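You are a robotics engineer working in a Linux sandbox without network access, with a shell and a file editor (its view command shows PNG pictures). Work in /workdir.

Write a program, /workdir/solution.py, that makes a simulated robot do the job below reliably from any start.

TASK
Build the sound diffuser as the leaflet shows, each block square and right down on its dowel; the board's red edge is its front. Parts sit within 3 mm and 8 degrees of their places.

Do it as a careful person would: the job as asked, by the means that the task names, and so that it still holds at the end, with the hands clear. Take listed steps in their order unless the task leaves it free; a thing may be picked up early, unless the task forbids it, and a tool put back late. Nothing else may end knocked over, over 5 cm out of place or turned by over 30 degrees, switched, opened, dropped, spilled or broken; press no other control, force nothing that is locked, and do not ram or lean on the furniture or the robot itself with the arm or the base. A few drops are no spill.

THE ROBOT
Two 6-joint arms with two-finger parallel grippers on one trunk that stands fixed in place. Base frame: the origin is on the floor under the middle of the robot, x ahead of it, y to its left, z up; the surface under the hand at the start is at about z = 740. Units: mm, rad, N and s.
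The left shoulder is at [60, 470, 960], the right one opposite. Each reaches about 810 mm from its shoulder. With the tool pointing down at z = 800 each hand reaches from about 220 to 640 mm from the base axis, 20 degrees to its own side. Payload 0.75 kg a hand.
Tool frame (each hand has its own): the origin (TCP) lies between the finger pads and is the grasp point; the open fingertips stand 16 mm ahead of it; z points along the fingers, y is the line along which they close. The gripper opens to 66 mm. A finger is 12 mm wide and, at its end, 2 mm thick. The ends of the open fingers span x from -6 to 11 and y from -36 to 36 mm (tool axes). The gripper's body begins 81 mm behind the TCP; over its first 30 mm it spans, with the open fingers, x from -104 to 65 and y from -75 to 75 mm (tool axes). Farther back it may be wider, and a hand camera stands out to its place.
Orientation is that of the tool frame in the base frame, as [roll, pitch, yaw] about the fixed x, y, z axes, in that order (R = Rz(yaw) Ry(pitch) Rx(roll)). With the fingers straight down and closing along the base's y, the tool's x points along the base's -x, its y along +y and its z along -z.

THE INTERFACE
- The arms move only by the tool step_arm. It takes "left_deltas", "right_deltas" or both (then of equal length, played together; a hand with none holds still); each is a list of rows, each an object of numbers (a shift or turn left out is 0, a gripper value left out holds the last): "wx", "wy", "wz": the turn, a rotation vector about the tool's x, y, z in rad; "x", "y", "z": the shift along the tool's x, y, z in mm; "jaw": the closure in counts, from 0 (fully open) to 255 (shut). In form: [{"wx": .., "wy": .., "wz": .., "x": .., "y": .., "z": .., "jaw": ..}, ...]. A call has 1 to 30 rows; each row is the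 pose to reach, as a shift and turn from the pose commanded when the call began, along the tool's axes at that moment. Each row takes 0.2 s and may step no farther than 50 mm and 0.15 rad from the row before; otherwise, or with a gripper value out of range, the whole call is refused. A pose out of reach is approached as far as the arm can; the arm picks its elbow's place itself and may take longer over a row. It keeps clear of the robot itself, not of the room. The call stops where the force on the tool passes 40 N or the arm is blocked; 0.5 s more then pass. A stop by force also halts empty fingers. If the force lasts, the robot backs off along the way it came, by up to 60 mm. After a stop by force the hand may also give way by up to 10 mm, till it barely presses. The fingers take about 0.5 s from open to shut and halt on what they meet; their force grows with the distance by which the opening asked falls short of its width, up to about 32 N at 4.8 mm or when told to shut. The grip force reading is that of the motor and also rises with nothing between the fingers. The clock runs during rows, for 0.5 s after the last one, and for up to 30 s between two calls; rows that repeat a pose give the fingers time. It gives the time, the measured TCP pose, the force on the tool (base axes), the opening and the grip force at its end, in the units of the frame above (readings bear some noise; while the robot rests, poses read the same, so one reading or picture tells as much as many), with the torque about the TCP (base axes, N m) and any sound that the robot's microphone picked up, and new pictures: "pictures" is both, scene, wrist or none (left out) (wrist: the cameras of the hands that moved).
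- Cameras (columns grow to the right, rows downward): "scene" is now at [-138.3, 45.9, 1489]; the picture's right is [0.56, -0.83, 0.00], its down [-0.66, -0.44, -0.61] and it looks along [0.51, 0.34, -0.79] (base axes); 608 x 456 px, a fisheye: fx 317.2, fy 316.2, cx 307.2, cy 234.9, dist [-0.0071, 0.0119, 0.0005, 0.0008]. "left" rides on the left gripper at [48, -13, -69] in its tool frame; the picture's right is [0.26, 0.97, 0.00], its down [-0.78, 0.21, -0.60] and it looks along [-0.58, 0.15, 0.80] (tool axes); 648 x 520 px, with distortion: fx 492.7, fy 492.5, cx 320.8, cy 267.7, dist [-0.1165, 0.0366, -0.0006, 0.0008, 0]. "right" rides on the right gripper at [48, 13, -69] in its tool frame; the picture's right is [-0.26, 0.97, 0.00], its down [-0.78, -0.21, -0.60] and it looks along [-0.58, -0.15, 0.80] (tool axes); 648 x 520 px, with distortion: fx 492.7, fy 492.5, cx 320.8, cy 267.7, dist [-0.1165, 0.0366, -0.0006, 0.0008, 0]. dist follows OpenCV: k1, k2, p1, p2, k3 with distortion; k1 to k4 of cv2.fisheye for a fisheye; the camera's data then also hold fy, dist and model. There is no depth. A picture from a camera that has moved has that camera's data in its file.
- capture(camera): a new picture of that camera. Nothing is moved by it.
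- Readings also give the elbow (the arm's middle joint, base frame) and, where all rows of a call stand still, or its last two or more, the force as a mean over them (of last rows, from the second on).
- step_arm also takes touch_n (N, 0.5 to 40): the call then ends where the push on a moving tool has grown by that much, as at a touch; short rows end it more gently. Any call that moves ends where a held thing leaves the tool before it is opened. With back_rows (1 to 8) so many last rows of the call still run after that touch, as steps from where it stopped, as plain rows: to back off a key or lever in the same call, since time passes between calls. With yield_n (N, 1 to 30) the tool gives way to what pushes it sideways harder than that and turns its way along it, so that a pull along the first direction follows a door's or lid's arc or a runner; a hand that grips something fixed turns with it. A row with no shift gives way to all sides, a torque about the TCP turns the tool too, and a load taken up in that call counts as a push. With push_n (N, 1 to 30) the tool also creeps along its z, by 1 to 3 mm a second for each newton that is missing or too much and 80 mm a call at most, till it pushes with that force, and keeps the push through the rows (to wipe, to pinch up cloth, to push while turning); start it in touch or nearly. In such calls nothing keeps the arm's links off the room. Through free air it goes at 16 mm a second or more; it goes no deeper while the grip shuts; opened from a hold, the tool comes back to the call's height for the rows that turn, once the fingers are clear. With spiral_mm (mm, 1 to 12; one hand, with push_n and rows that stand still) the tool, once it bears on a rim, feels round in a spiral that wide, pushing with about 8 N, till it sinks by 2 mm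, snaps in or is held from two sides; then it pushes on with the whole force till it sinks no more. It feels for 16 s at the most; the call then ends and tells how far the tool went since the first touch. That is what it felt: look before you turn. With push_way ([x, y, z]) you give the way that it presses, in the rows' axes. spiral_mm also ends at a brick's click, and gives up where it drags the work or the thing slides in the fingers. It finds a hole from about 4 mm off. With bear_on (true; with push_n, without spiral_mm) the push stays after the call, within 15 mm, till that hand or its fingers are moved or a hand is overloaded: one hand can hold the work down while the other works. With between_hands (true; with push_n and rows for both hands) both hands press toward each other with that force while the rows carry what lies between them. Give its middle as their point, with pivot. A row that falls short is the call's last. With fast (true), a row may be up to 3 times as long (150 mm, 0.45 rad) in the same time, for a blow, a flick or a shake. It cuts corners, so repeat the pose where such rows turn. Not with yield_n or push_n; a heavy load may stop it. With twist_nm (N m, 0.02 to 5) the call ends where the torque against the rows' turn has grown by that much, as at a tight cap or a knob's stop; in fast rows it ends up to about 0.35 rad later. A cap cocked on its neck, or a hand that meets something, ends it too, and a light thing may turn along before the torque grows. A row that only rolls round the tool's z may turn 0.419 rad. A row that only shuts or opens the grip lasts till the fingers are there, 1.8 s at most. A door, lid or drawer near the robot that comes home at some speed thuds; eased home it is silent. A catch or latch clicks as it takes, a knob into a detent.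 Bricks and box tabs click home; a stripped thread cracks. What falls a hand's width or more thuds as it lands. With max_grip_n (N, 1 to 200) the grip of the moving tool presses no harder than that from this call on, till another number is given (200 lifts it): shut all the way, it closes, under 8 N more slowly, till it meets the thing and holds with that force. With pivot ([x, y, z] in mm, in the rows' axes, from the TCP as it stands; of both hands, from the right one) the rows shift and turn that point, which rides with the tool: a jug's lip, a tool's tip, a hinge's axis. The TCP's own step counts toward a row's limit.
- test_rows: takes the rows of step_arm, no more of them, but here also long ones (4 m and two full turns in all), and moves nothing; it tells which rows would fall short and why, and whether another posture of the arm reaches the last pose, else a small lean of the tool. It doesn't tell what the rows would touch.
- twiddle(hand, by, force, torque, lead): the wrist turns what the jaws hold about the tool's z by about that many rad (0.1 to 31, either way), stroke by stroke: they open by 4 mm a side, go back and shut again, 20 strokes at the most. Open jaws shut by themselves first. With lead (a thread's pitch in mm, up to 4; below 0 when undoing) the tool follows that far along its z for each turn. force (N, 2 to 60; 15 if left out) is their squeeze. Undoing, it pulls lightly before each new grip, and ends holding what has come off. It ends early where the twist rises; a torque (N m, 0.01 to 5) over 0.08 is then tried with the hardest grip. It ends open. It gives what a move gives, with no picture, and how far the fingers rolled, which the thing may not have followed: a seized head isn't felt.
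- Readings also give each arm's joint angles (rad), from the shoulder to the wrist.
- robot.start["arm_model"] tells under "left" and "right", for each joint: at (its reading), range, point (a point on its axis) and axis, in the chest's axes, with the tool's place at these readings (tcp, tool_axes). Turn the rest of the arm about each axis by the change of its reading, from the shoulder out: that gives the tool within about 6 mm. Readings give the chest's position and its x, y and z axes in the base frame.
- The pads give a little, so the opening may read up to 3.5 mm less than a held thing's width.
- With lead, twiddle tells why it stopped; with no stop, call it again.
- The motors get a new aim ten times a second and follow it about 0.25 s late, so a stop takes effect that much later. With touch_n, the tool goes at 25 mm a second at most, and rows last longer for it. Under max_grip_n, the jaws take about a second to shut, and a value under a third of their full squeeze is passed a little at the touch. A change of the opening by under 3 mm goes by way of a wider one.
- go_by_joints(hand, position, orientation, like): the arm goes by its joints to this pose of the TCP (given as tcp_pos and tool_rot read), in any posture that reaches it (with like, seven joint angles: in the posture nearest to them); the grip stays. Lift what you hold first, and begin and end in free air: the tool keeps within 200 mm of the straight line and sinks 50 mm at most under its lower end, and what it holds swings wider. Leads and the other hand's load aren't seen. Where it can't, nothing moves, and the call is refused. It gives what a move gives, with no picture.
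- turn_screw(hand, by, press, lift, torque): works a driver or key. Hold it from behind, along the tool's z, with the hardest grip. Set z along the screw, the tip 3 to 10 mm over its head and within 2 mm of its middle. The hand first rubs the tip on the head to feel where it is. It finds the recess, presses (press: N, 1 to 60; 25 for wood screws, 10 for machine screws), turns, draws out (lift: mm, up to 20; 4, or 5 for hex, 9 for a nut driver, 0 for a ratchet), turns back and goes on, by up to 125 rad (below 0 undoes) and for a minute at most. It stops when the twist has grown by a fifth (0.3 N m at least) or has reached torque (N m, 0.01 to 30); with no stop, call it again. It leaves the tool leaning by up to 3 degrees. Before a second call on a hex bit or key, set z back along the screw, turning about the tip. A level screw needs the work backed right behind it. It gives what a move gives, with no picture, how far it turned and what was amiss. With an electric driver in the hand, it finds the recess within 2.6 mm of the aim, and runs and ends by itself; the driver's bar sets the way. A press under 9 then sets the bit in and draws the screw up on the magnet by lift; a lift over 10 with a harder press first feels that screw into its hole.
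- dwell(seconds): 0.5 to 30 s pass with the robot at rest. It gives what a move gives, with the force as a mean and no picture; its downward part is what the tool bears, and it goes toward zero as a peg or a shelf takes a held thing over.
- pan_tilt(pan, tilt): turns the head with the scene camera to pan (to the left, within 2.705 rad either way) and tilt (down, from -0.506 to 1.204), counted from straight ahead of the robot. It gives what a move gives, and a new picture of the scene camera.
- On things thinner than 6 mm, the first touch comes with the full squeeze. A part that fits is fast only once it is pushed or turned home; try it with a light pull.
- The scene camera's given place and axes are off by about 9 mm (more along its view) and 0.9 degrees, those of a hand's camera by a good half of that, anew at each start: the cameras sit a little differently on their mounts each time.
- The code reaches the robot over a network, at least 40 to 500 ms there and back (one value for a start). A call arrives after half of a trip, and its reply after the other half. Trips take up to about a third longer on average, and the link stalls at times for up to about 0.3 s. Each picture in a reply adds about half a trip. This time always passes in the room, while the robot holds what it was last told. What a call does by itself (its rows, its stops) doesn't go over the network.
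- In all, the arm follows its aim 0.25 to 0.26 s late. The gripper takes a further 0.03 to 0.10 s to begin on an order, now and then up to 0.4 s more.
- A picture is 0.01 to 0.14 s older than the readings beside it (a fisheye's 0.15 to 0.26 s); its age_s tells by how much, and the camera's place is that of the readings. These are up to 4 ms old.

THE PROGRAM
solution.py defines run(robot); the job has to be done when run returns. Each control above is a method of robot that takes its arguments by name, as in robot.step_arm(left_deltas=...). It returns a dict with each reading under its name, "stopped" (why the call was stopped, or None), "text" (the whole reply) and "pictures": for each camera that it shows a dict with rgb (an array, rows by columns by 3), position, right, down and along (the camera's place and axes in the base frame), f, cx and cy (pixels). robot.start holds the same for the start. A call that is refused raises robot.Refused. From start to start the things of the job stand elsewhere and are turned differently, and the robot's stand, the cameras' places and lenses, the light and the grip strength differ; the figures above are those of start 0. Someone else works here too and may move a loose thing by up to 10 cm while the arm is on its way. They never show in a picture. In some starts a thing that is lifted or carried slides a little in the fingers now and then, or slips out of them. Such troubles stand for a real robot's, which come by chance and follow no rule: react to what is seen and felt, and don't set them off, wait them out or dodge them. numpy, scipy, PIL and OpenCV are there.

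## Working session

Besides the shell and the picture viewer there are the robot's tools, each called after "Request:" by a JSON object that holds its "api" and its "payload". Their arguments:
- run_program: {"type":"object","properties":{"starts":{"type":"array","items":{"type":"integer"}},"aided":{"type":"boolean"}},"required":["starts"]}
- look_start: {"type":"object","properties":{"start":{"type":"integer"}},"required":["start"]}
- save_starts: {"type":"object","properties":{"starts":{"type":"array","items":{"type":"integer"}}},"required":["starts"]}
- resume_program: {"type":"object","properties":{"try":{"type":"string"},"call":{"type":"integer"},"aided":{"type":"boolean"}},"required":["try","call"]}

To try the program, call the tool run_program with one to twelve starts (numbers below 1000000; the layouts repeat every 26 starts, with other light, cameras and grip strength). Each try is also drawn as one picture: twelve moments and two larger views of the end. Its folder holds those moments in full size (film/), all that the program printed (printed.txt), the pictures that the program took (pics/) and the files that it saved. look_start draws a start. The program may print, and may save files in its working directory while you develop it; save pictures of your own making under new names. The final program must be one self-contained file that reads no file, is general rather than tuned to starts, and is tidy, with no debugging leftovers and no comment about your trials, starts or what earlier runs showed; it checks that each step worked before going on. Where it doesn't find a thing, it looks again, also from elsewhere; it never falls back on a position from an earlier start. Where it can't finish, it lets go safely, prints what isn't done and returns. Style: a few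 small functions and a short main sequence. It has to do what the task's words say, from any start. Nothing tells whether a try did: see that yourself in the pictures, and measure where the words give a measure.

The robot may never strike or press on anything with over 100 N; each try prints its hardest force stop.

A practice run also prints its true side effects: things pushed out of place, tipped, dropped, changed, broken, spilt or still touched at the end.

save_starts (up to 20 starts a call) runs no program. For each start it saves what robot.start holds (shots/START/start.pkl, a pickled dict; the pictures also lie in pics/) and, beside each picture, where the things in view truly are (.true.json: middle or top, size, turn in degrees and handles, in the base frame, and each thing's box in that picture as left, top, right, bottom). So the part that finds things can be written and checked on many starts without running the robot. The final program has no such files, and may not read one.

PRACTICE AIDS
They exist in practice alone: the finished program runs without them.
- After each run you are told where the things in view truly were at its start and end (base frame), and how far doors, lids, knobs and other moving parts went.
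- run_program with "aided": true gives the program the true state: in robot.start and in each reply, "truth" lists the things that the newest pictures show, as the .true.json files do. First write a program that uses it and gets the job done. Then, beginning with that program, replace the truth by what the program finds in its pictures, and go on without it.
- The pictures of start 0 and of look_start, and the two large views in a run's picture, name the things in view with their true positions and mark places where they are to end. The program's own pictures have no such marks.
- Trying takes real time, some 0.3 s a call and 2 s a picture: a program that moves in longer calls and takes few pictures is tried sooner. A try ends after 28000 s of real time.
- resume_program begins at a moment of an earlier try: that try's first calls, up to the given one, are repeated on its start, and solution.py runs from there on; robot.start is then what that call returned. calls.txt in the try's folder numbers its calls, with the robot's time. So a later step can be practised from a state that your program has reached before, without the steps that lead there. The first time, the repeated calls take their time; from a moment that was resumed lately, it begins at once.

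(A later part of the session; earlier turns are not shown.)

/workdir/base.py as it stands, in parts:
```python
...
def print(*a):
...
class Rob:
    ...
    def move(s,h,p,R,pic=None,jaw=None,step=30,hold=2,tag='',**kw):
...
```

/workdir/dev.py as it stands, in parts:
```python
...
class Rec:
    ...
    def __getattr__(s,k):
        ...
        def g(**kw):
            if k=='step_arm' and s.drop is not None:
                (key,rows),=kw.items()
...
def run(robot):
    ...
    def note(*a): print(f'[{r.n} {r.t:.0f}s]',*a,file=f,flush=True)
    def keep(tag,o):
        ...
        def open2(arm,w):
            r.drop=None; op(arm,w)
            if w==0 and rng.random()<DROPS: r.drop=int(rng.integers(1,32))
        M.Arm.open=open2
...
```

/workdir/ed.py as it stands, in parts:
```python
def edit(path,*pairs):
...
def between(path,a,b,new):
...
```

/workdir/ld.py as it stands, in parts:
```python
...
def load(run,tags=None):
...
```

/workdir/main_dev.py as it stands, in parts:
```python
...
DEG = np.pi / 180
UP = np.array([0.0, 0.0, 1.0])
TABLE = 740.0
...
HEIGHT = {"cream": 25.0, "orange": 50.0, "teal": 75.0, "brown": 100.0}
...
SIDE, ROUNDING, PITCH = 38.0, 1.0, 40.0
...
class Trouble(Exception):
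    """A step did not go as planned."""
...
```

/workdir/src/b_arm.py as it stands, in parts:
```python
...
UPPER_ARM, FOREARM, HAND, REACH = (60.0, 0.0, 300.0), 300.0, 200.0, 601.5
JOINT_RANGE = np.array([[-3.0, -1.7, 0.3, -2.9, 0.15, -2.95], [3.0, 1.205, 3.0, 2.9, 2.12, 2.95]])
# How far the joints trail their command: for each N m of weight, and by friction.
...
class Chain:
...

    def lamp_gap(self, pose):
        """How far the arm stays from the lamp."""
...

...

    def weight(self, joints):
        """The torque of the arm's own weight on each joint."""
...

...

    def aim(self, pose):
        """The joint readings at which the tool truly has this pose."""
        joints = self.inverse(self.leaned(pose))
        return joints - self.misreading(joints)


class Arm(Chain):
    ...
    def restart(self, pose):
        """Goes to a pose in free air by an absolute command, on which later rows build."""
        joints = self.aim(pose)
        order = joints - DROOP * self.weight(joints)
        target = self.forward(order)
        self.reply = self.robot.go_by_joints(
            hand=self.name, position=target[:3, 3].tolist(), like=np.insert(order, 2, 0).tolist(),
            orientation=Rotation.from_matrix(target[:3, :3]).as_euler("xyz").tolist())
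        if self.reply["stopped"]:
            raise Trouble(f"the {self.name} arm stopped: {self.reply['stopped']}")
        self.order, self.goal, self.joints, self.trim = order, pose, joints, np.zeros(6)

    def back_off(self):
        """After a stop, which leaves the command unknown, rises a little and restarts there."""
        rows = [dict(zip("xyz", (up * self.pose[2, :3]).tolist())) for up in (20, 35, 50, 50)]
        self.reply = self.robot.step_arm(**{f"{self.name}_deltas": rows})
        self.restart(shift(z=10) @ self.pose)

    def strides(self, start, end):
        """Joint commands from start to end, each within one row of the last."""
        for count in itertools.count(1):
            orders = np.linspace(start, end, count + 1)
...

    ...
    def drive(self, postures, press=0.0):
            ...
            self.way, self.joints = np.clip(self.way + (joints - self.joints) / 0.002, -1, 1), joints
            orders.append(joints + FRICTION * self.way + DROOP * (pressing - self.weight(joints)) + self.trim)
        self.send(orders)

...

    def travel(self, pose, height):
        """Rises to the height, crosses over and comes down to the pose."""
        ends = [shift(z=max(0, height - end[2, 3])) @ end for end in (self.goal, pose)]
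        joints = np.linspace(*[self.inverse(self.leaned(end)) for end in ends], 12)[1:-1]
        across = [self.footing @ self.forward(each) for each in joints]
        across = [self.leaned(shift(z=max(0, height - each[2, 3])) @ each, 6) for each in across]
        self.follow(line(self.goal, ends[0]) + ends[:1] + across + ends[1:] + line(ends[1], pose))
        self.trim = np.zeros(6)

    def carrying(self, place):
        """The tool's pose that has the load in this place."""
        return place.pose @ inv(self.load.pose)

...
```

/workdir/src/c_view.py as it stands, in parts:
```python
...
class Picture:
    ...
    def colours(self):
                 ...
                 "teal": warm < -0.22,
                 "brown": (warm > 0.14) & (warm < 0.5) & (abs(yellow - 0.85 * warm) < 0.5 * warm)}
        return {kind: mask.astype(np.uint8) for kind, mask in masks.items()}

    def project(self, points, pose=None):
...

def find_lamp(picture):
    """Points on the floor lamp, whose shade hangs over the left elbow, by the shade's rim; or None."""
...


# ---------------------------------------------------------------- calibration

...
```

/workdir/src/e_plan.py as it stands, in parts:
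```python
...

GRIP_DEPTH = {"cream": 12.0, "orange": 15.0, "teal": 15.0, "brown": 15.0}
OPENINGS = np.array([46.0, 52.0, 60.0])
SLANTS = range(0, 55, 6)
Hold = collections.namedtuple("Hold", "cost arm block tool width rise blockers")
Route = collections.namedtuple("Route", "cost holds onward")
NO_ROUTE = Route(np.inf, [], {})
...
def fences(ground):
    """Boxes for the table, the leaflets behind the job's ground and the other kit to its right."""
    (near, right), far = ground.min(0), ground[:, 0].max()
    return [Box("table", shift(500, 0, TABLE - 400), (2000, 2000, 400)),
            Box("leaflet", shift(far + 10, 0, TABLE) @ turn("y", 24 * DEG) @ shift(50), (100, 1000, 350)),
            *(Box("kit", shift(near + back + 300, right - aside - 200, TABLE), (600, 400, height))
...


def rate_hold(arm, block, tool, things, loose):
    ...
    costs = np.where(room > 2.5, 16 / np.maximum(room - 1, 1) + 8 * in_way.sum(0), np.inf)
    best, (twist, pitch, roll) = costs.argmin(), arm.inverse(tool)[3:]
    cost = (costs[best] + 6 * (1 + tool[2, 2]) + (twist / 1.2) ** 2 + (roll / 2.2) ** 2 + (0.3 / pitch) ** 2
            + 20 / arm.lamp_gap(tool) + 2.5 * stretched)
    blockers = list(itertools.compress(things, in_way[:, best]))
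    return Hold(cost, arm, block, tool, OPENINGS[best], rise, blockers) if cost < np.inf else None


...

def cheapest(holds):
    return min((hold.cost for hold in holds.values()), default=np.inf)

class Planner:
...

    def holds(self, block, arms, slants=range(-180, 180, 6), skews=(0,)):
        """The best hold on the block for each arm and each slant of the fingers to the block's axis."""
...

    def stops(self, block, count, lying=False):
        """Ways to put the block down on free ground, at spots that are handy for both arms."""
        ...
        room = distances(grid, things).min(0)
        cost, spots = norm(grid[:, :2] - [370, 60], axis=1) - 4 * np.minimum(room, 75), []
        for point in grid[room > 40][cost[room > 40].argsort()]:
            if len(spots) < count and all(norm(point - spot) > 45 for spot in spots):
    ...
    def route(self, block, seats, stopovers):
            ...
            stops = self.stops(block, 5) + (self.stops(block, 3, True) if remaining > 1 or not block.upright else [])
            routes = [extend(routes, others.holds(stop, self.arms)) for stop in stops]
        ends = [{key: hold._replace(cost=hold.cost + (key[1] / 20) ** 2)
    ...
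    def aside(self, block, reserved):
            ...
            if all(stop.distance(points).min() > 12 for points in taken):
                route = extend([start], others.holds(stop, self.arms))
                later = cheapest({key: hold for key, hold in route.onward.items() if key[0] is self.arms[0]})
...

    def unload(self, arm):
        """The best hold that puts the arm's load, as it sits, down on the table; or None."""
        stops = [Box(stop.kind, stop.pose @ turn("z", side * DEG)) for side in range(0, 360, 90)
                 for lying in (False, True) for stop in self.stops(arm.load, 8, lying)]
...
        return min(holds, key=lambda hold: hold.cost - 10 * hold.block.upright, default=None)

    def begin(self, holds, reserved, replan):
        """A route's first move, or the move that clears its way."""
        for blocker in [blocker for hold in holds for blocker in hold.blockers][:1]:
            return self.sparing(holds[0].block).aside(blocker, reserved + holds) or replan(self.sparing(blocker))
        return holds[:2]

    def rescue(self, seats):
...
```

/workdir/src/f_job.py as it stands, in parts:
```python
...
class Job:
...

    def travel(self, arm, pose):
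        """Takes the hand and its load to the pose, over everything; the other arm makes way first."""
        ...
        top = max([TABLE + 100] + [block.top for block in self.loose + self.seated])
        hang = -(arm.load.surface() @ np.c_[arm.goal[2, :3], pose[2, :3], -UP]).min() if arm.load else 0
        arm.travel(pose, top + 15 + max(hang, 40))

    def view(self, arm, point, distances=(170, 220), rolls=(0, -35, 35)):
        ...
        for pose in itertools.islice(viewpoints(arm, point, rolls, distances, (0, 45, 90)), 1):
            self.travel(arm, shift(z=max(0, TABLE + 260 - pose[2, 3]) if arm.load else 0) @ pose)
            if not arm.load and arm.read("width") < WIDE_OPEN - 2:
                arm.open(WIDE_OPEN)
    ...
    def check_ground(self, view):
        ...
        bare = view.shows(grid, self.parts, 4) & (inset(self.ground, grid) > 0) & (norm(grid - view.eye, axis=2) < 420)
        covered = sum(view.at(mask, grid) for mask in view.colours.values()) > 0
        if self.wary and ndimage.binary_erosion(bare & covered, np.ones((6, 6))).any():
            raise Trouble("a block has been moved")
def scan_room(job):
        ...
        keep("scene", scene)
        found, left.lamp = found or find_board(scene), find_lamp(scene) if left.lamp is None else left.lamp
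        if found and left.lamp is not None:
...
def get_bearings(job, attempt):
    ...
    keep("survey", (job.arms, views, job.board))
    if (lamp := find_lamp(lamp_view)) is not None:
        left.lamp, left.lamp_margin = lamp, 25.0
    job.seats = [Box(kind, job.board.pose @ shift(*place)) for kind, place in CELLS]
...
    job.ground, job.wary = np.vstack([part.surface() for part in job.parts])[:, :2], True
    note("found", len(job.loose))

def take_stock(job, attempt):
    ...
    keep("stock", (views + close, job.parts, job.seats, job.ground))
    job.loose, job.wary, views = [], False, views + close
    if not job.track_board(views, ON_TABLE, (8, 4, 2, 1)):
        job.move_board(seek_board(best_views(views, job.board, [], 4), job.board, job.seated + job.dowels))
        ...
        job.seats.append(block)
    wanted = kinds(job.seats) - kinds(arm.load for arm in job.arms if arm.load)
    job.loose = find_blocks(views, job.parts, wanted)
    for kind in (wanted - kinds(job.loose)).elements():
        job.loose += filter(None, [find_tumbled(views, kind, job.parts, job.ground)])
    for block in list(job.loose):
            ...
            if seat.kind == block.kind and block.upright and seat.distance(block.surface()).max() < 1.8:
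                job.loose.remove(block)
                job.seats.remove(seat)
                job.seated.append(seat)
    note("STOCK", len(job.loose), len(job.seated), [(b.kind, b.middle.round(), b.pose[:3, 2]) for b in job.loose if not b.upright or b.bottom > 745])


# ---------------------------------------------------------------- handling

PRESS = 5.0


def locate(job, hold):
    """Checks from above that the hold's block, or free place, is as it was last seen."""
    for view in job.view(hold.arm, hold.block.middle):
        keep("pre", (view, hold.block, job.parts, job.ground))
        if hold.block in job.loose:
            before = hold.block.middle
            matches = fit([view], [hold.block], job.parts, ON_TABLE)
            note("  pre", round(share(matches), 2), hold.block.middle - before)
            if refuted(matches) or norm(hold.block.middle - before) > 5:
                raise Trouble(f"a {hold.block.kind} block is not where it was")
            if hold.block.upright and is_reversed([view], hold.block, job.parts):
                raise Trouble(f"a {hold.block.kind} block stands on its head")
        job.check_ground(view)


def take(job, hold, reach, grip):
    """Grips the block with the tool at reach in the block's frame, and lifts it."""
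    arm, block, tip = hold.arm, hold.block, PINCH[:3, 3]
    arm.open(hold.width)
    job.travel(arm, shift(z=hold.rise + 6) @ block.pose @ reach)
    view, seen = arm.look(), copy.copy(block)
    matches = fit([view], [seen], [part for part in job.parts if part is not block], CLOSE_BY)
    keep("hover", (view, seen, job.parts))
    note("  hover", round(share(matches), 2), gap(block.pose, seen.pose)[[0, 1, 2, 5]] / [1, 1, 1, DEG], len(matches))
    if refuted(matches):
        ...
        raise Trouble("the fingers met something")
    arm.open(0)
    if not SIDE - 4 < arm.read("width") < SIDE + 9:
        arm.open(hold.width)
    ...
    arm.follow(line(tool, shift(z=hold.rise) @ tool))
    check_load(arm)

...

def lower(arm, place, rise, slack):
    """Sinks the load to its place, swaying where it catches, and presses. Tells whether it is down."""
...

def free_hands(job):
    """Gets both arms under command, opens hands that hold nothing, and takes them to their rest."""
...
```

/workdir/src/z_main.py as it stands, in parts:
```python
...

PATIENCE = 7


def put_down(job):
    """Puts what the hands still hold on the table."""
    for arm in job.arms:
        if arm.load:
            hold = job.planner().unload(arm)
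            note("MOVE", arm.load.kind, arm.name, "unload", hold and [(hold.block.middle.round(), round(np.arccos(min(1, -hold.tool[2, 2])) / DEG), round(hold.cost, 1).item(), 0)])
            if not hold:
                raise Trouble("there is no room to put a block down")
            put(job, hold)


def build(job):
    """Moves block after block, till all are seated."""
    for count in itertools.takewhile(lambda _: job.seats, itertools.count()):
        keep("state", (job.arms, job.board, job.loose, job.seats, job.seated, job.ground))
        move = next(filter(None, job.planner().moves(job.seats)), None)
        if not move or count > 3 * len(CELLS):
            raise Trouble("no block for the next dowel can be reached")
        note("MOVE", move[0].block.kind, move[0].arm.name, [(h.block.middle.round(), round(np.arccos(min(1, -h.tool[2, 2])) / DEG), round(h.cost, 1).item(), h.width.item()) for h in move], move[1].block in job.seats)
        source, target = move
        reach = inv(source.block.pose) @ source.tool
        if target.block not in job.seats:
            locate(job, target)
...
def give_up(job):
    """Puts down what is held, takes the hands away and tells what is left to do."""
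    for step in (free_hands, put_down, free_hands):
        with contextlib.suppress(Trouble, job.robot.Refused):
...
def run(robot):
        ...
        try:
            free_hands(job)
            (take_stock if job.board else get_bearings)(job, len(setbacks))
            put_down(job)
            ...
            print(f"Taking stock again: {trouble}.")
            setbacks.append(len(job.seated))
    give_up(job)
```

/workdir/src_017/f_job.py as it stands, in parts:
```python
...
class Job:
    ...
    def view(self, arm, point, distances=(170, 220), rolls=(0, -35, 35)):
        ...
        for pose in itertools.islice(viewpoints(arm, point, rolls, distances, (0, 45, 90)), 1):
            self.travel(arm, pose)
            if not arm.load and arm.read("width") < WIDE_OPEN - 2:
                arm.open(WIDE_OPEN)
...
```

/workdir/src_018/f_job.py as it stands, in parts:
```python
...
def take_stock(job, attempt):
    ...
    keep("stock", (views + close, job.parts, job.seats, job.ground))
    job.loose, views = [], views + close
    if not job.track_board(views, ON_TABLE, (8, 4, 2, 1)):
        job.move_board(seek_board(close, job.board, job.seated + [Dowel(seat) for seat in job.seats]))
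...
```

```bash
cd /workdir
cat > t1.py <<'EOF'
from ed import *
# ---- arms
edit('src/b_arm.py',
('JOINT_RANGE = np.array([[-3.0, -1.7, 0.3, -2.9, 0.15, -2.95], [3.0, 1.205, 3.0, 2.9, 2.12, 2.95]])',
 'JOINT_RANGE = np.array([[-0.05, -1.7, 0.3, -2.8, 0.15, -2.8], [2.0, 1.205, 3.0, 2.8, 2.12, 2.8]])'))
between('src/b_arm.py','    def lamp_gap','    def weight','''    def lamp_gap(self, joints):
        """How far the arm stays from the lamp."""
        if self.lamp is None or joints[0] > 1.1:
            return np.inf
        links = self.links(joints)
        middles = np.vstack([carry(links[k], balls.reshape(-1, 3)) for k, balls in BALLS.items()])
        return cdist(middles, self.lamp).min() - BALL

    def reaches(self, pose, spare=0.0):
        if norm(self.wrist(pose)) > REACH - spare:
            return False
        joints, (low, high) = self.inverse(pose), JOINT_RANGE + self.errors[6:12]
        return np.all((joints > low) & (joints < high)) and self.lamp_gap(joints) > self.lamp_margin

    def leaned(self, pose):
        """The pose, leaned as far as it takes to reach it and to keep the arm off the lamp."""
        for _ in range(60):
            way = pose[:3, 3] - self.shoulder
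            if norm(self.wrist(pose)) <= REACH:
                if self.lamp_gap(self.inverse(pose)) > self.lamp_margin - 6:
                    break
                way = np.array([-way[1], way[0], 0])
            pose = nudge(pose, np.r_[0, 0, 0, unit(np.cross(pose[:3, 2], way)) * DEG])
        return pose

    def cleared(self, joints, spare, height=0.0):
        """The joints, kept in range, with the tool above the height and the arm swung away from the lamp."""
        joints = np.clip(joints, *JOINT_RANGE + self.errors[6:12] + [[-0.03], [0.03]])
        while self.forward(joints)[2, 3] < height and joints[1] > JOINT_RANGE[0, 1]:
            joints[1] -= 0.005
        while self.lamp_gap(joints) < self.lamp_margin + spare:
            joints[0] += 0.01
        return joints

''')
between('src/b_arm.py','    def back_off','    def strides','''    def heed(self, reply):
        """Takes in the reply to a move. After a stop, the command is where the arm stands."""
        self.reply = reply
        if reply["stopped"] or "out of reach" in reply["text"]:
            self.order = self.joints = self.readings()[1]
            self.goal = self.pose
            raise Trouble(f"the {self.name} arm: {reply['stopped'] or 'out of reach'}")

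''')
between('src/b_arm.py','    def travel','    def carrying','''    def travel(self, pose, height):
        """Rises to the height, crosses over and comes down to the pose; goes straight if it is over it."""
        if norm(gap(self.goal, pose) / [12, 12, np.inf, 0.2, 0.2, 0.2]) < 1:
            self.follow(line(self.goal, pose))
        else:
            up, down = ([self.posture(each) for each in line(end, shift(z=max(0, height - end[2, 3])) @ end)]
                        for end in (self.goal, pose))
            across = [self.cleared(each, 6, height) for each in np.linspace(up[-1], down[-1], 12)[1:-1]]
            self.drive(up + across + down[::-1])
        self.goal, self.trim = pose, np.zeros(6)

''')
edit('src/b_arm.py',
('''    def aim(self, pose):
        """The joint readings at which the tool truly has this pose."""
        joints = self.inverse(self.leaned(pose))
        return joints - self.misreading(joints)
''','''    def posture(self, pose):
        """The joints that bring the tool to this pose, or as near to it as is safe."""
        return self.cleared(self.inverse(self.leaned(pose)), -8)
'''),
('''        joints = self.aim(pose)
        order = joints - DROOP * self.weight(joints)
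''','''        joints = self.posture(pose)
        order = joints - self.misreading(joints) - DROOP * self.weight(joints)
'''),
('        self.reply = self.robot.go_by_joints(','        self.heed(self.robot.go_by_joints('),
('''.as_euler("xyz").tolist())
        if self.reply["stopped"]:
            raise Trouble(f"the {self.name} arm stopped: {self.reply['stopped']}")
''','''.as_euler("xyz").tolist()))
'''),
('''            self.reply = self.robot.step_arm(**{f"{self.name}_deltas": rows})
            self.order = part[-1]
            if self.reply["stopped"] or "out of reach" in self.reply["text"]:
                self.order = None
                raise Trouble(f"the {self.name} arm stopped: {self.reply['stopped'] or 'no reach'}")
''','''            self.heed(self.robot.step_arm(**{f"{self.name}_deltas": rows}))
            self.order = part[-1]
'''),
('''            orders.append(joints + FRICTION * self.way + DROOP * (pressing - self.weight(joints)) + self.trim)
''','''            lead = FRICTION * self.way + DROOP * (pressing - self.weight(joints)) + self.trim
            orders.append(joints - self.misreading(joints) + lead)
'''),
('self.aim(','self.posture('))
# ---- pictures
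between('src/c_view.py','def find_lamp','# ---------------------------------------------------------------- calib','''def find_lamp(picture, slack):
    """Points on and left of the lamp over the left elbow, or None. Its height may look off by slack."""
    angles = np.arange(0, 360, 7.5) * DEG
    rings = [carry(turn("y", -7.5 * DEG), np.c_[0 * angles + depth, radius * np.cos(angles), radius * np.sin(angles)])
             for depth, radius in SHADE]
    slope = np.sqrt(ndimage.gaussian_gradient_magnitude(np.log(picture.rgb[..., 2] + 10), picture.lens["f"] / 230))
    middle, yaw = np.array([300.0, 410.0, SHADE_HEIGHT]), 43 * DEG
    for step, count in ((4, 28), (1, 8)):
        ticks, tries = np.arange(-count, count + 1) * step, []
        places = middle + lattice(ticks, ticks, ticks[abs(ticks) <= slack]).reshape(-1, 1, 3)
        for way in yaw + np.arange(-5, 6) * step * DEG:
            scores = picture.at(slope, places + carry(turn("z", way), rings[0][::min(step, 2)])).mean(1)
            tries.append((scores.max(), places[scores.argmax(), 0], way))
        score, middle, yaw = max(tries, key=operator.itemgetter(0))
    note("lamp", middle, round(yaw / DEG, 1), round(score, 2))
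    pole = lattice([150], [-50], np.arange(-500, 20, 10)).reshape(-1, 3)
    lamp = carry(shift(*middle[:2], SHADE_HEIGHT) @ turn("z", yaw), np.vstack(rings + [pole])[::2])
    return np.vstack([lamp + [0, left, 0] for left in (0, 40, 80)]) if score > 0.25 else None


''')
edit('src/c_view.py',
('''< 0.5 * warm)}
''','''< 0.5 * warm)}
        masks["shadow"] = masks["cream"] & (green < -0.7)
'''))
# ---- planning
edit('src/e_plan.py',
('GRIP_DEPTH = {"cream": 12.0, "orange": 15.0, "teal": 15.0, "brown": 15.0}','GRIP_DEPTH = 15.0'),
('''"""Boxes for the table, the leaflets behind''','''"""Boxes for the table, the robot's deck, the leaflets behind'''),
('''            Box("leaflet",''','''            Box("deck", shift(0, 0, TABLE), (380, 1400, 105)),
            Box("leaflet",'''),
('''    best, (twist, pitch, roll) = costs.argmin(), arm.inverse(tool)[3:]
    cost = (costs[best] + 6 * (1 + tool[2, 2]) + (twist / 1.2) ** 2 + (roll / 2.2) ** 2 + (0.3 / pitch) ** 2
            + 20 / arm.lamp_gap(tool) + 2.5 * stretched)
''','''    best, joints = costs.argmin(), arm.inverse(tool)
    awkward = (joints[3] / 1.2) ** 2 + (0.3 / joints[4]) ** 2 + (joints[5] / 2.2) ** 2 + 2.5 * stretched
    lopsided = norm(((tool @ PINCH)[:3, 3] - block.middle)[:2]) * block.half[2] / 400
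    cost = costs[best] + 6 * (1 + tool[2, 2]) + awkward + lopsided + 20 / arm.lamp_gap(joints)
'''))
between('src/e_plan.py','    def holds(','    def stops','''    def holds(self, block, arms, slants=range(-180, 180, 6), skews=(0,), depths=(GRIP_DEPTH,)):
        """The best hold on the block for each arm, slant of the fingers and depth below its head."""
        things, best = self.around(block), {}
        for slant, depth, side, skew in itertools.product(slants, depths, range(0, 360, 90), skews):
            pinch = block.pose @ shift(z=HEIGHT[block.kind] - depth) @ pointing((side + skew) * DEG, slant * DEG)
            if pinch[2, 2] > -0.39 or carry(inv(pinch), block.surface())[:, 2].min() < -58:
                continue
            for hold in filter(None, (rate_hold(arm, block, pinch @ inv(PINCH), things, self.loose) for arm in arms)):
                hold, key = hold._replace(cost=hold.cost + abs(skew) / 3), (hold.arm, slant, depth)
                best[key] = min(hold, best.get(key, hold), key=by_cost)
        return best

    def start(self, block):
        """The holds on a block where it is; askew ones too, if it is hard to reach."""
        holds = self.holds(block, self.arms, depths=grip_depths(block))
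        if cheapest(holds) > 7:
            holds = self.holds(block, self.arms, skews=(0, -8, 8, -16, 16, -24, 24), depths=grip_depths(block))
        return Route(0, [], holds)

''')
edit('src/e_plan.py',
('''def cheapest(''','''def grip_depths(block):
    """A block that stands is held by its head, any other also by its middle or its foot."""
    length = HEIGHT[block.kind]
    return [GRIP_DEPTH] if block.upright or length < SIDE else [GRIP_DEPTH, length / 2, length - GRIP_DEPTH]


def cheapest('''),
('''        cost, spots = norm(grid[:, :2] - [370, 60], axis=1) - 4 * np.minimum(room, 75), []
''','''        cost = norm(grid[:, :2] - [370, 60], axis=1) - 4 * room.clip(0, 75) - 3 * inset(self.ground, grid).clip(0, 60)
        spots = []
'''),
('[extend(routes, others.holds(stop, self.arms)) for stop in stops]','[extend(routes, others.holds(stop, self.arms, depths=grip_depths(block))) for stop in stops]'),
('extend([start], others.holds(stop, self.arms))','extend([start], others.holds(stop, self.arms, depths=grip_depths(block)))'))
between('src/e_plan.py','    def unload','    def begin','''    def unload(self, arm):
        """The best hold that puts the arm's load, as it sits, down on the table close by; or None."""
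        held = Box(arm.load.kind, arm.pose @ arm.load.pose)
        below = resting(held.kind, *held.middle[:2], heading(held.pose[:, 0]), False)
        stops = self.stops(held, 8) + self.stops(held, 8, True)
        if inset(self.ground, below.middle) > 10 and distances(below.surface(), self.things).min() > 3:
            stops.append(below)
        stops = [Box(stop.kind, stop.pose @ turn("z", side * DEG)) for side in range(0, 360, 90) for stop in stops]
        holds = filter(None, (rate_hold(arm, stop, arm.carrying(stop), self.around(stop), []) for stop in stops))
        return min(holds, default=None,
                   key=lambda hold: hold.cost - 10 * hold.block.upright + norm(gap(held.pose, hold.block.pose) / FAR))

''')
edit('src/e_plan.py',('SLANTS = range(0, 55, 6)\n','SLANTS = range(0, 55, 6)\nFAR = np.repeat([15, 0.2], 3)\n'))
# ---- job
edit('src/f_job.py',
('''        hang = -(arm.load.surface() @ np.c_[arm.goal[2, :3], pose[2, :3], -UP]).min() if arm.load else 0
        arm.travel(pose, top + 15 + max(hang, 40))
''','''        arm.travel(pose, top + 15 + (norm(arm.load.surface(), axis=1).max() if arm.load else 40))
'''),
('''            self.travel(arm, shift(z=max(0, TABLE + 260 - pose[2, 3]) if arm.load else 0) @ pose)
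            if not arm.load and arm.read("width")''','''            self.travel(arm, pose)
            if arm.read("width")'''),
('covered = sum(view.at(mask, grid) for mask in view.colours.values()) > 0','covered = view.at(sum(view.colours[kind] for kind in HEIGHT) - view.colours["shadow"], grid) > 0'),
('np.ones((6, 6))','np.ones((7, 7))'),
('find_lamp(scene)','find_lamp(scene, 24)'),
('''    if (lamp := find_lamp(lamp_view)) is not None:
''','''    lamp = find_lamp(lamp_view, 4)
    if lamp is not None and (left.lamp is None or norm(lamp[0] - left.lamp[0]) < 60):
'''),
('''    wanted = kinds(job.seats) - kinds(arm.load for arm in job.arms if arm.load)
    job.loose = find_blocks(views, job.parts, wanted)
    for kind in (wanted - kinds(job.loose)).elements():
''','''    job.loose = find_blocks(views, job.parts, kinds(job.seats))
    for kind in (kinds(job.seats) - kinds(job.loose)).elements():
'''),
('''    job.loose, job.wary, views = [], False, views + close
''','''    job.loose, views = [], views + close
'''))
between('src/f_job.py','    arm.open(0)\n','def lower','''    job.loose.remove(block)
    arm.load = Box(block.kind, grip)
    arm.open(0)
    if not SIDE - 4 < arm.read("width") < SIDE + 9:
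        arm.open(hold.width)
        arm.load = None
        raise Trouble(f"the fingers missed the {block.kind} block")
    arm.follow(line(tool, shift(z=hold.rise) @ tool))
    check_load(job, arm)
    if np.min(arm.load.half - abs(carry(inv(arm.load.frame), tip))) < 5:
        raise Trouble(f"the {block.kind} block hangs by its edge")


def check_load(job, arm):
    """Looks how the block sits in the fingers, in which it may have slid or swung. Gives the picture."""
    view, tool, fits = arm.look(), arm.pose, [(0.35, tool @ arm.load.pose)]
    if view.width < SIDE - 6:
        raise Trouble(f"the {arm.load.kind} block slipped out")
    view.clear = view.frame
    for swing, slide in itertools.product((0, -12, 12, -28, 28, -45, 45, -65, 65, -85, 85), (0, -6, -12, 6)):
        swung = tool @ PINCH @ turn("y", swing * DEG) @ inv(PINCH)
        block = Box(arm.load.kind, shift(z=slide) @ swung @ arm.load.pose)
        matches = fit([view], [block], job.parts, IN_HAND, (6, 3, 1.5, 1), tool[:3, :3])
        fits.append((share(matches) - 0.15 * bool(swing) - 0.05 * bool(slide), block.pose))
        if fits[-1][0] > 0.78:
            break
    best, pose = max(fits, key=operator.itemgetter(0))
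    keep("load", (view, Box(arm.load.kind, pose), job.parts))
    note("  load", round(best, 2), view.width, (gap(arm.load.pose, inv(tool) @ pose) / np.repeat([1, DEG], 3))[::2], len(fits))
    arm.load.pose = inv(tool) @ pose
    view.locate()
    return view


''')
between('src/f_job.py','def free_hands',None,'''def put_down(job):
    """Puts what the hands still hold on the table."""
    for arm in job.arms:
        if arm.read("width") < SIDE - 6:
            arm.load = None
        if arm.load:
            hold = job.planner().unload(arm)
            note("MOVE", arm.load.kind, arm.name, "unload", hold and [(hold.block.middle.round(), round(np.arccos(min(1, -hold.tool[2, 2])) / DEG), round(hold.cost, 1).item(), 0)])
            if not hold:
                raise Trouble("there is no room to put a block down")
            put(job, hold)


def park(job):
    """Takes both hands to their rest, clear of the table."""
    for arm in job.arms:
        if arm.goal is not None:
            job.travel(arm, arm.rest)
        arm.restart(arm.rest)


''')
edit('src/f_job.py',('check_load(arm)','check_load(job, arm)'),('lower(arm, ','lower(job, arm, '),('f"a {','f"the {'),
('''    else:
        raise Trouble(f"the {place.kind} block does not go down")''','''    else:
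        job.loose += [] if on_board else [place]
        raise Trouble(f"something is in the way of the {place.kind} block")'''))
between('src/z_main.py','def put_down','def build','')
edit('src/z_main.py',('PATIENCE = 7','PATIENCE = 8'),('(free_hands, put_down, free_hands)','(put_down, park)'),
('''            free_hands(job)
            (take_stock''','''            put_down(job)
            park(job)
            (take_stock'''),
('''            put_down(job)
            build(job)
            free_hands(job)
''','''            build(job)
            park(job)
'''),
('''            setbacks.append(len(job.seated))
''','''            setbacks.append(len(job.seated))
            job.wary = False
'''))
edit('dev.py',("if k=='step_arm' and s.drop is not None:","if k=='step_arm' and s.drop is not None and s.side+'_deltas' in kw:"),("r.drop=int(rng.integers(1,32))","r.drop=int(rng.integers(1,30)); r.side=arm.name"))
EOF
python3 t1.py && ./mk.sh && cat > t4.py <<'EOF'
from ld import *
import time
got=[]; M.note=lambda *a: got.append(a[1:])
for d in sorted(glob.glob('runs/01[89]*')):
    t=time.time(); o=next(load(d[5:],('scene',)))[2]; a=find_lamp(o,24); out=[*got[-1]]
    v,l0=next(load(d[5:],('lamp',)))[2]; b=find_lamp(v,4); out+=['|',*got[-1],norm(a[0]-b[0]).round(),round(time.time()-t)]
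    print(d[-3:],*out,flush=True)
    if d[-3:]=='115': pickle.dump(b,open('lamp115.pkl','wb'))
EOF
python3 t4.py
```

```text
104 [ 330.  417. 1293.] 36.0 0.52 | [ 304.  410. 1298.] 39.0 0.4 31.0 2
105 [ 309.  396. 1308.] 41.0 0.46 | [ 304.  414. 1301.] 39.0 0.36 20.0 2
106 [ 242.  410. 1304.] 37.0 0.44 | [ 253.  419. 1309.] 40.0 0.39 10.0 2
107 [ 263.  431. 1300.] 37.0 0.51 | [ 257.  423. 1308.] 40.0 0.39 14.0 2
108 [ 305.  414. 1310.] 41.0 0.46 | [ 302.  415. 1304.] 39.0 0.37 3.0 2
116 [ 328.  371. 1297.] 57.0 0.47 | [ 330.  388. 1307.] 55.0 0.46 20.0 2
115 [ 309.  415. 1306.] 40.0 0.41 | [ 305.  408. 1299.] 39.0 0.41 7.0 2
119 [ 257.  417. 1289.] 37.0 0.5 | [ 252.  415. 1304.] 39.0 0.38 8.0 2
120 [ 257.  409. 1312.] 38.0 0.52 | [ 253.  422. 1308.] 40.0 0.39 13.0 2
123 [ 294.  420. 1317.] 36.0 0.45 | [ 304.  415. 1302.] 39.0 0.37 10.0 2
126 [ 266.  415. 1304.] 37.0 0.51 | [ 256.  403. 1295.] 38.0 0.39 17.0 2
128 [ 305.  414. 1307.] 36.0 0.53 | [ 296.  405. 1302.] 39.0 0.37 17.0 2
129 [ 302.  419. 1292.] 36.0 0.53 | [ 296.  410. 1298.] 40.0 0.37 16.0 2
```

```bash
cd /workdir && ls && wc -l src/*.py && cat mk.sh && cat dev.py
```

```text
__pycache__
an1.py
base.py
cal1.pkl
cal1.py
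cal2.py
cal3.py
cal4.py
cal5.py
calls.py
cams.pkl
col.pkl
cover.py
dev.py
drops.txt
ed.py
kin.py
lamp115.pkl
lamps.pkl
lamps.py
lamps2.pkl
lay.py
ld.py
main.py
main_dev.py
mem.txt
mem2.txt
mk.sh
mont.py
pics
reach.py
rep.py
runs
seg.sh
shots
sim1.txt
sim2.txt
simplan.py
solution.py
src
src_017
src_018
start0
t1.py
t2.py
t3.py
t4.py
v
z_survey.py
z_survey2.py
  176 src/a_geo.py
  263 src/b_arm.py
  286 src/c_view.py
  172 src/d_find.py
  207 src/e_plan.py
  305 src/f_job.py
   51 src/z_main.py
 1460 total
#!/bin/bash
# dev build: main_dev.py keeps note()/keep() lines; main.py has them stripped
cd /workdir
cat src/*.py > main_dev.py
grep -vE '^\s*(note|keep)\(' main_dev.py > main.py
if [ "$1" = final ]; then cp main.py solution.py; else cp dev.py solution.py; fi
import sys; sys.path.insert(0,'/workdir')
import pickle,time,shutil,traceback,copy,numpy as np,cv2
import main_dev as M
np.set_printoptions(suppress=True,linewidth=250,precision=2)
DROPS=float(open("/workdir/drops.txt").read())
class Rec:
    def __init__(s,robot): s.robot=robot; s.start=robot.start; s.Refused=robot.Refused; s.log=[]; s.n=0; s.t=0; s.truth=None; s.drop=None
    def __getattr__(s,k):
        f=getattr(s.robot,k)
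        def g(**kw):
            if k=='step_arm' and s.drop is not None and s.side+'_deltas' in kw:
                (key,rows),=kw.items()
                if s.drop>=len(rows): s.drop-=len(rows)
                else:
                    f(**{key:rows[:s.drop+1]}); f(**{key:[dict(jaw=90)]*3+[dict(jaw=255)]*3}); s.drop=None; s.n+=3
                    r=dict(s.robot.dwell(seconds=1)); r['stopped']='practice drop'; M.note('DROP',r[key[:-6]+'tcp_pos']); return r
            r=f(**kw); s.n+=1; s.t=r.get('time',s.t); s.truth=r.get('truth',s.truth)
            s.log.append((k,kw,{a:b for a,b in r.items() if a!='pictures'}))
            ex=[l for l in r['text'].split('\n') if l.split(':')[0] not in r and l!='taken']
            if ex or r.get('stopped') or 'sound' in r['text']: M.note('REPLY',k,ex,r.get('stopped'),[l for l in r['text'].split('\n') if 'sound' in l])
            return r
        return g
def slim(o):
    if isinstance(o,M.Arm): c=M.Chain(o.name); c.errors=o.errors.copy(); c.lamp=o.lamp; c.grey=o.grey; c.lamp_margin=o.lamp_margin; return c
    if isinstance(o,M.View): return dict(view=1,arm=slim(o.arm),readings=o.readings,width=o.width,pose=o.pose.copy(),lens={k:v for k,v in o.lens.items() if k!='rgb'},png=cv2.imencode('.png',o.rgb.astype(np.uint8))[1],sight=getattr(o,'sight',None),load=copy.deepcopy(o.load))
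    if isinstance(o,(list,tuple)): return [slim(x) for x in o]
    return copy.deepcopy(o)
def run(robot):
    shutil.copy('/workdir/main_dev.py','main_used.py')
    r=Rec(robot); f=open('out.txt','w'); K=open('keep.pkl','wb'); t0=time.time()
    def note(*a): print(f'[{r.n} {r.t:.0f}s]',*a,file=f,flush=True)
    def keep(tag,o):
        if tag=='board' and len(o[0])>3: return
        pickle.dump((tag,r.n,slim(o),r.truth),K); K.flush()
    M.note=note; M.keep=keep; M.REC=r
    if DROPS:
        rng=np.random.default_rng(); put=M.put; take=M.take; op=M.Arm.open
        def open2(arm,w):
            r.drop=None; op(arm,w)
            if w==0 and rng.random()<DROPS: r.drop=int(rng.integers(1,30)); r.side=arm.name
        M.Arm.open=open2
    try: M.run(r)
    except Exception: note(traceback.format_exc()); print('CRASH',traceback.format_exc()[-120:])
    finally:
        note('real',round(time.time()-t0),'cpu',round(time.process_time())); pickle.dump(r.log,open('rec.pkl','wb'))
```

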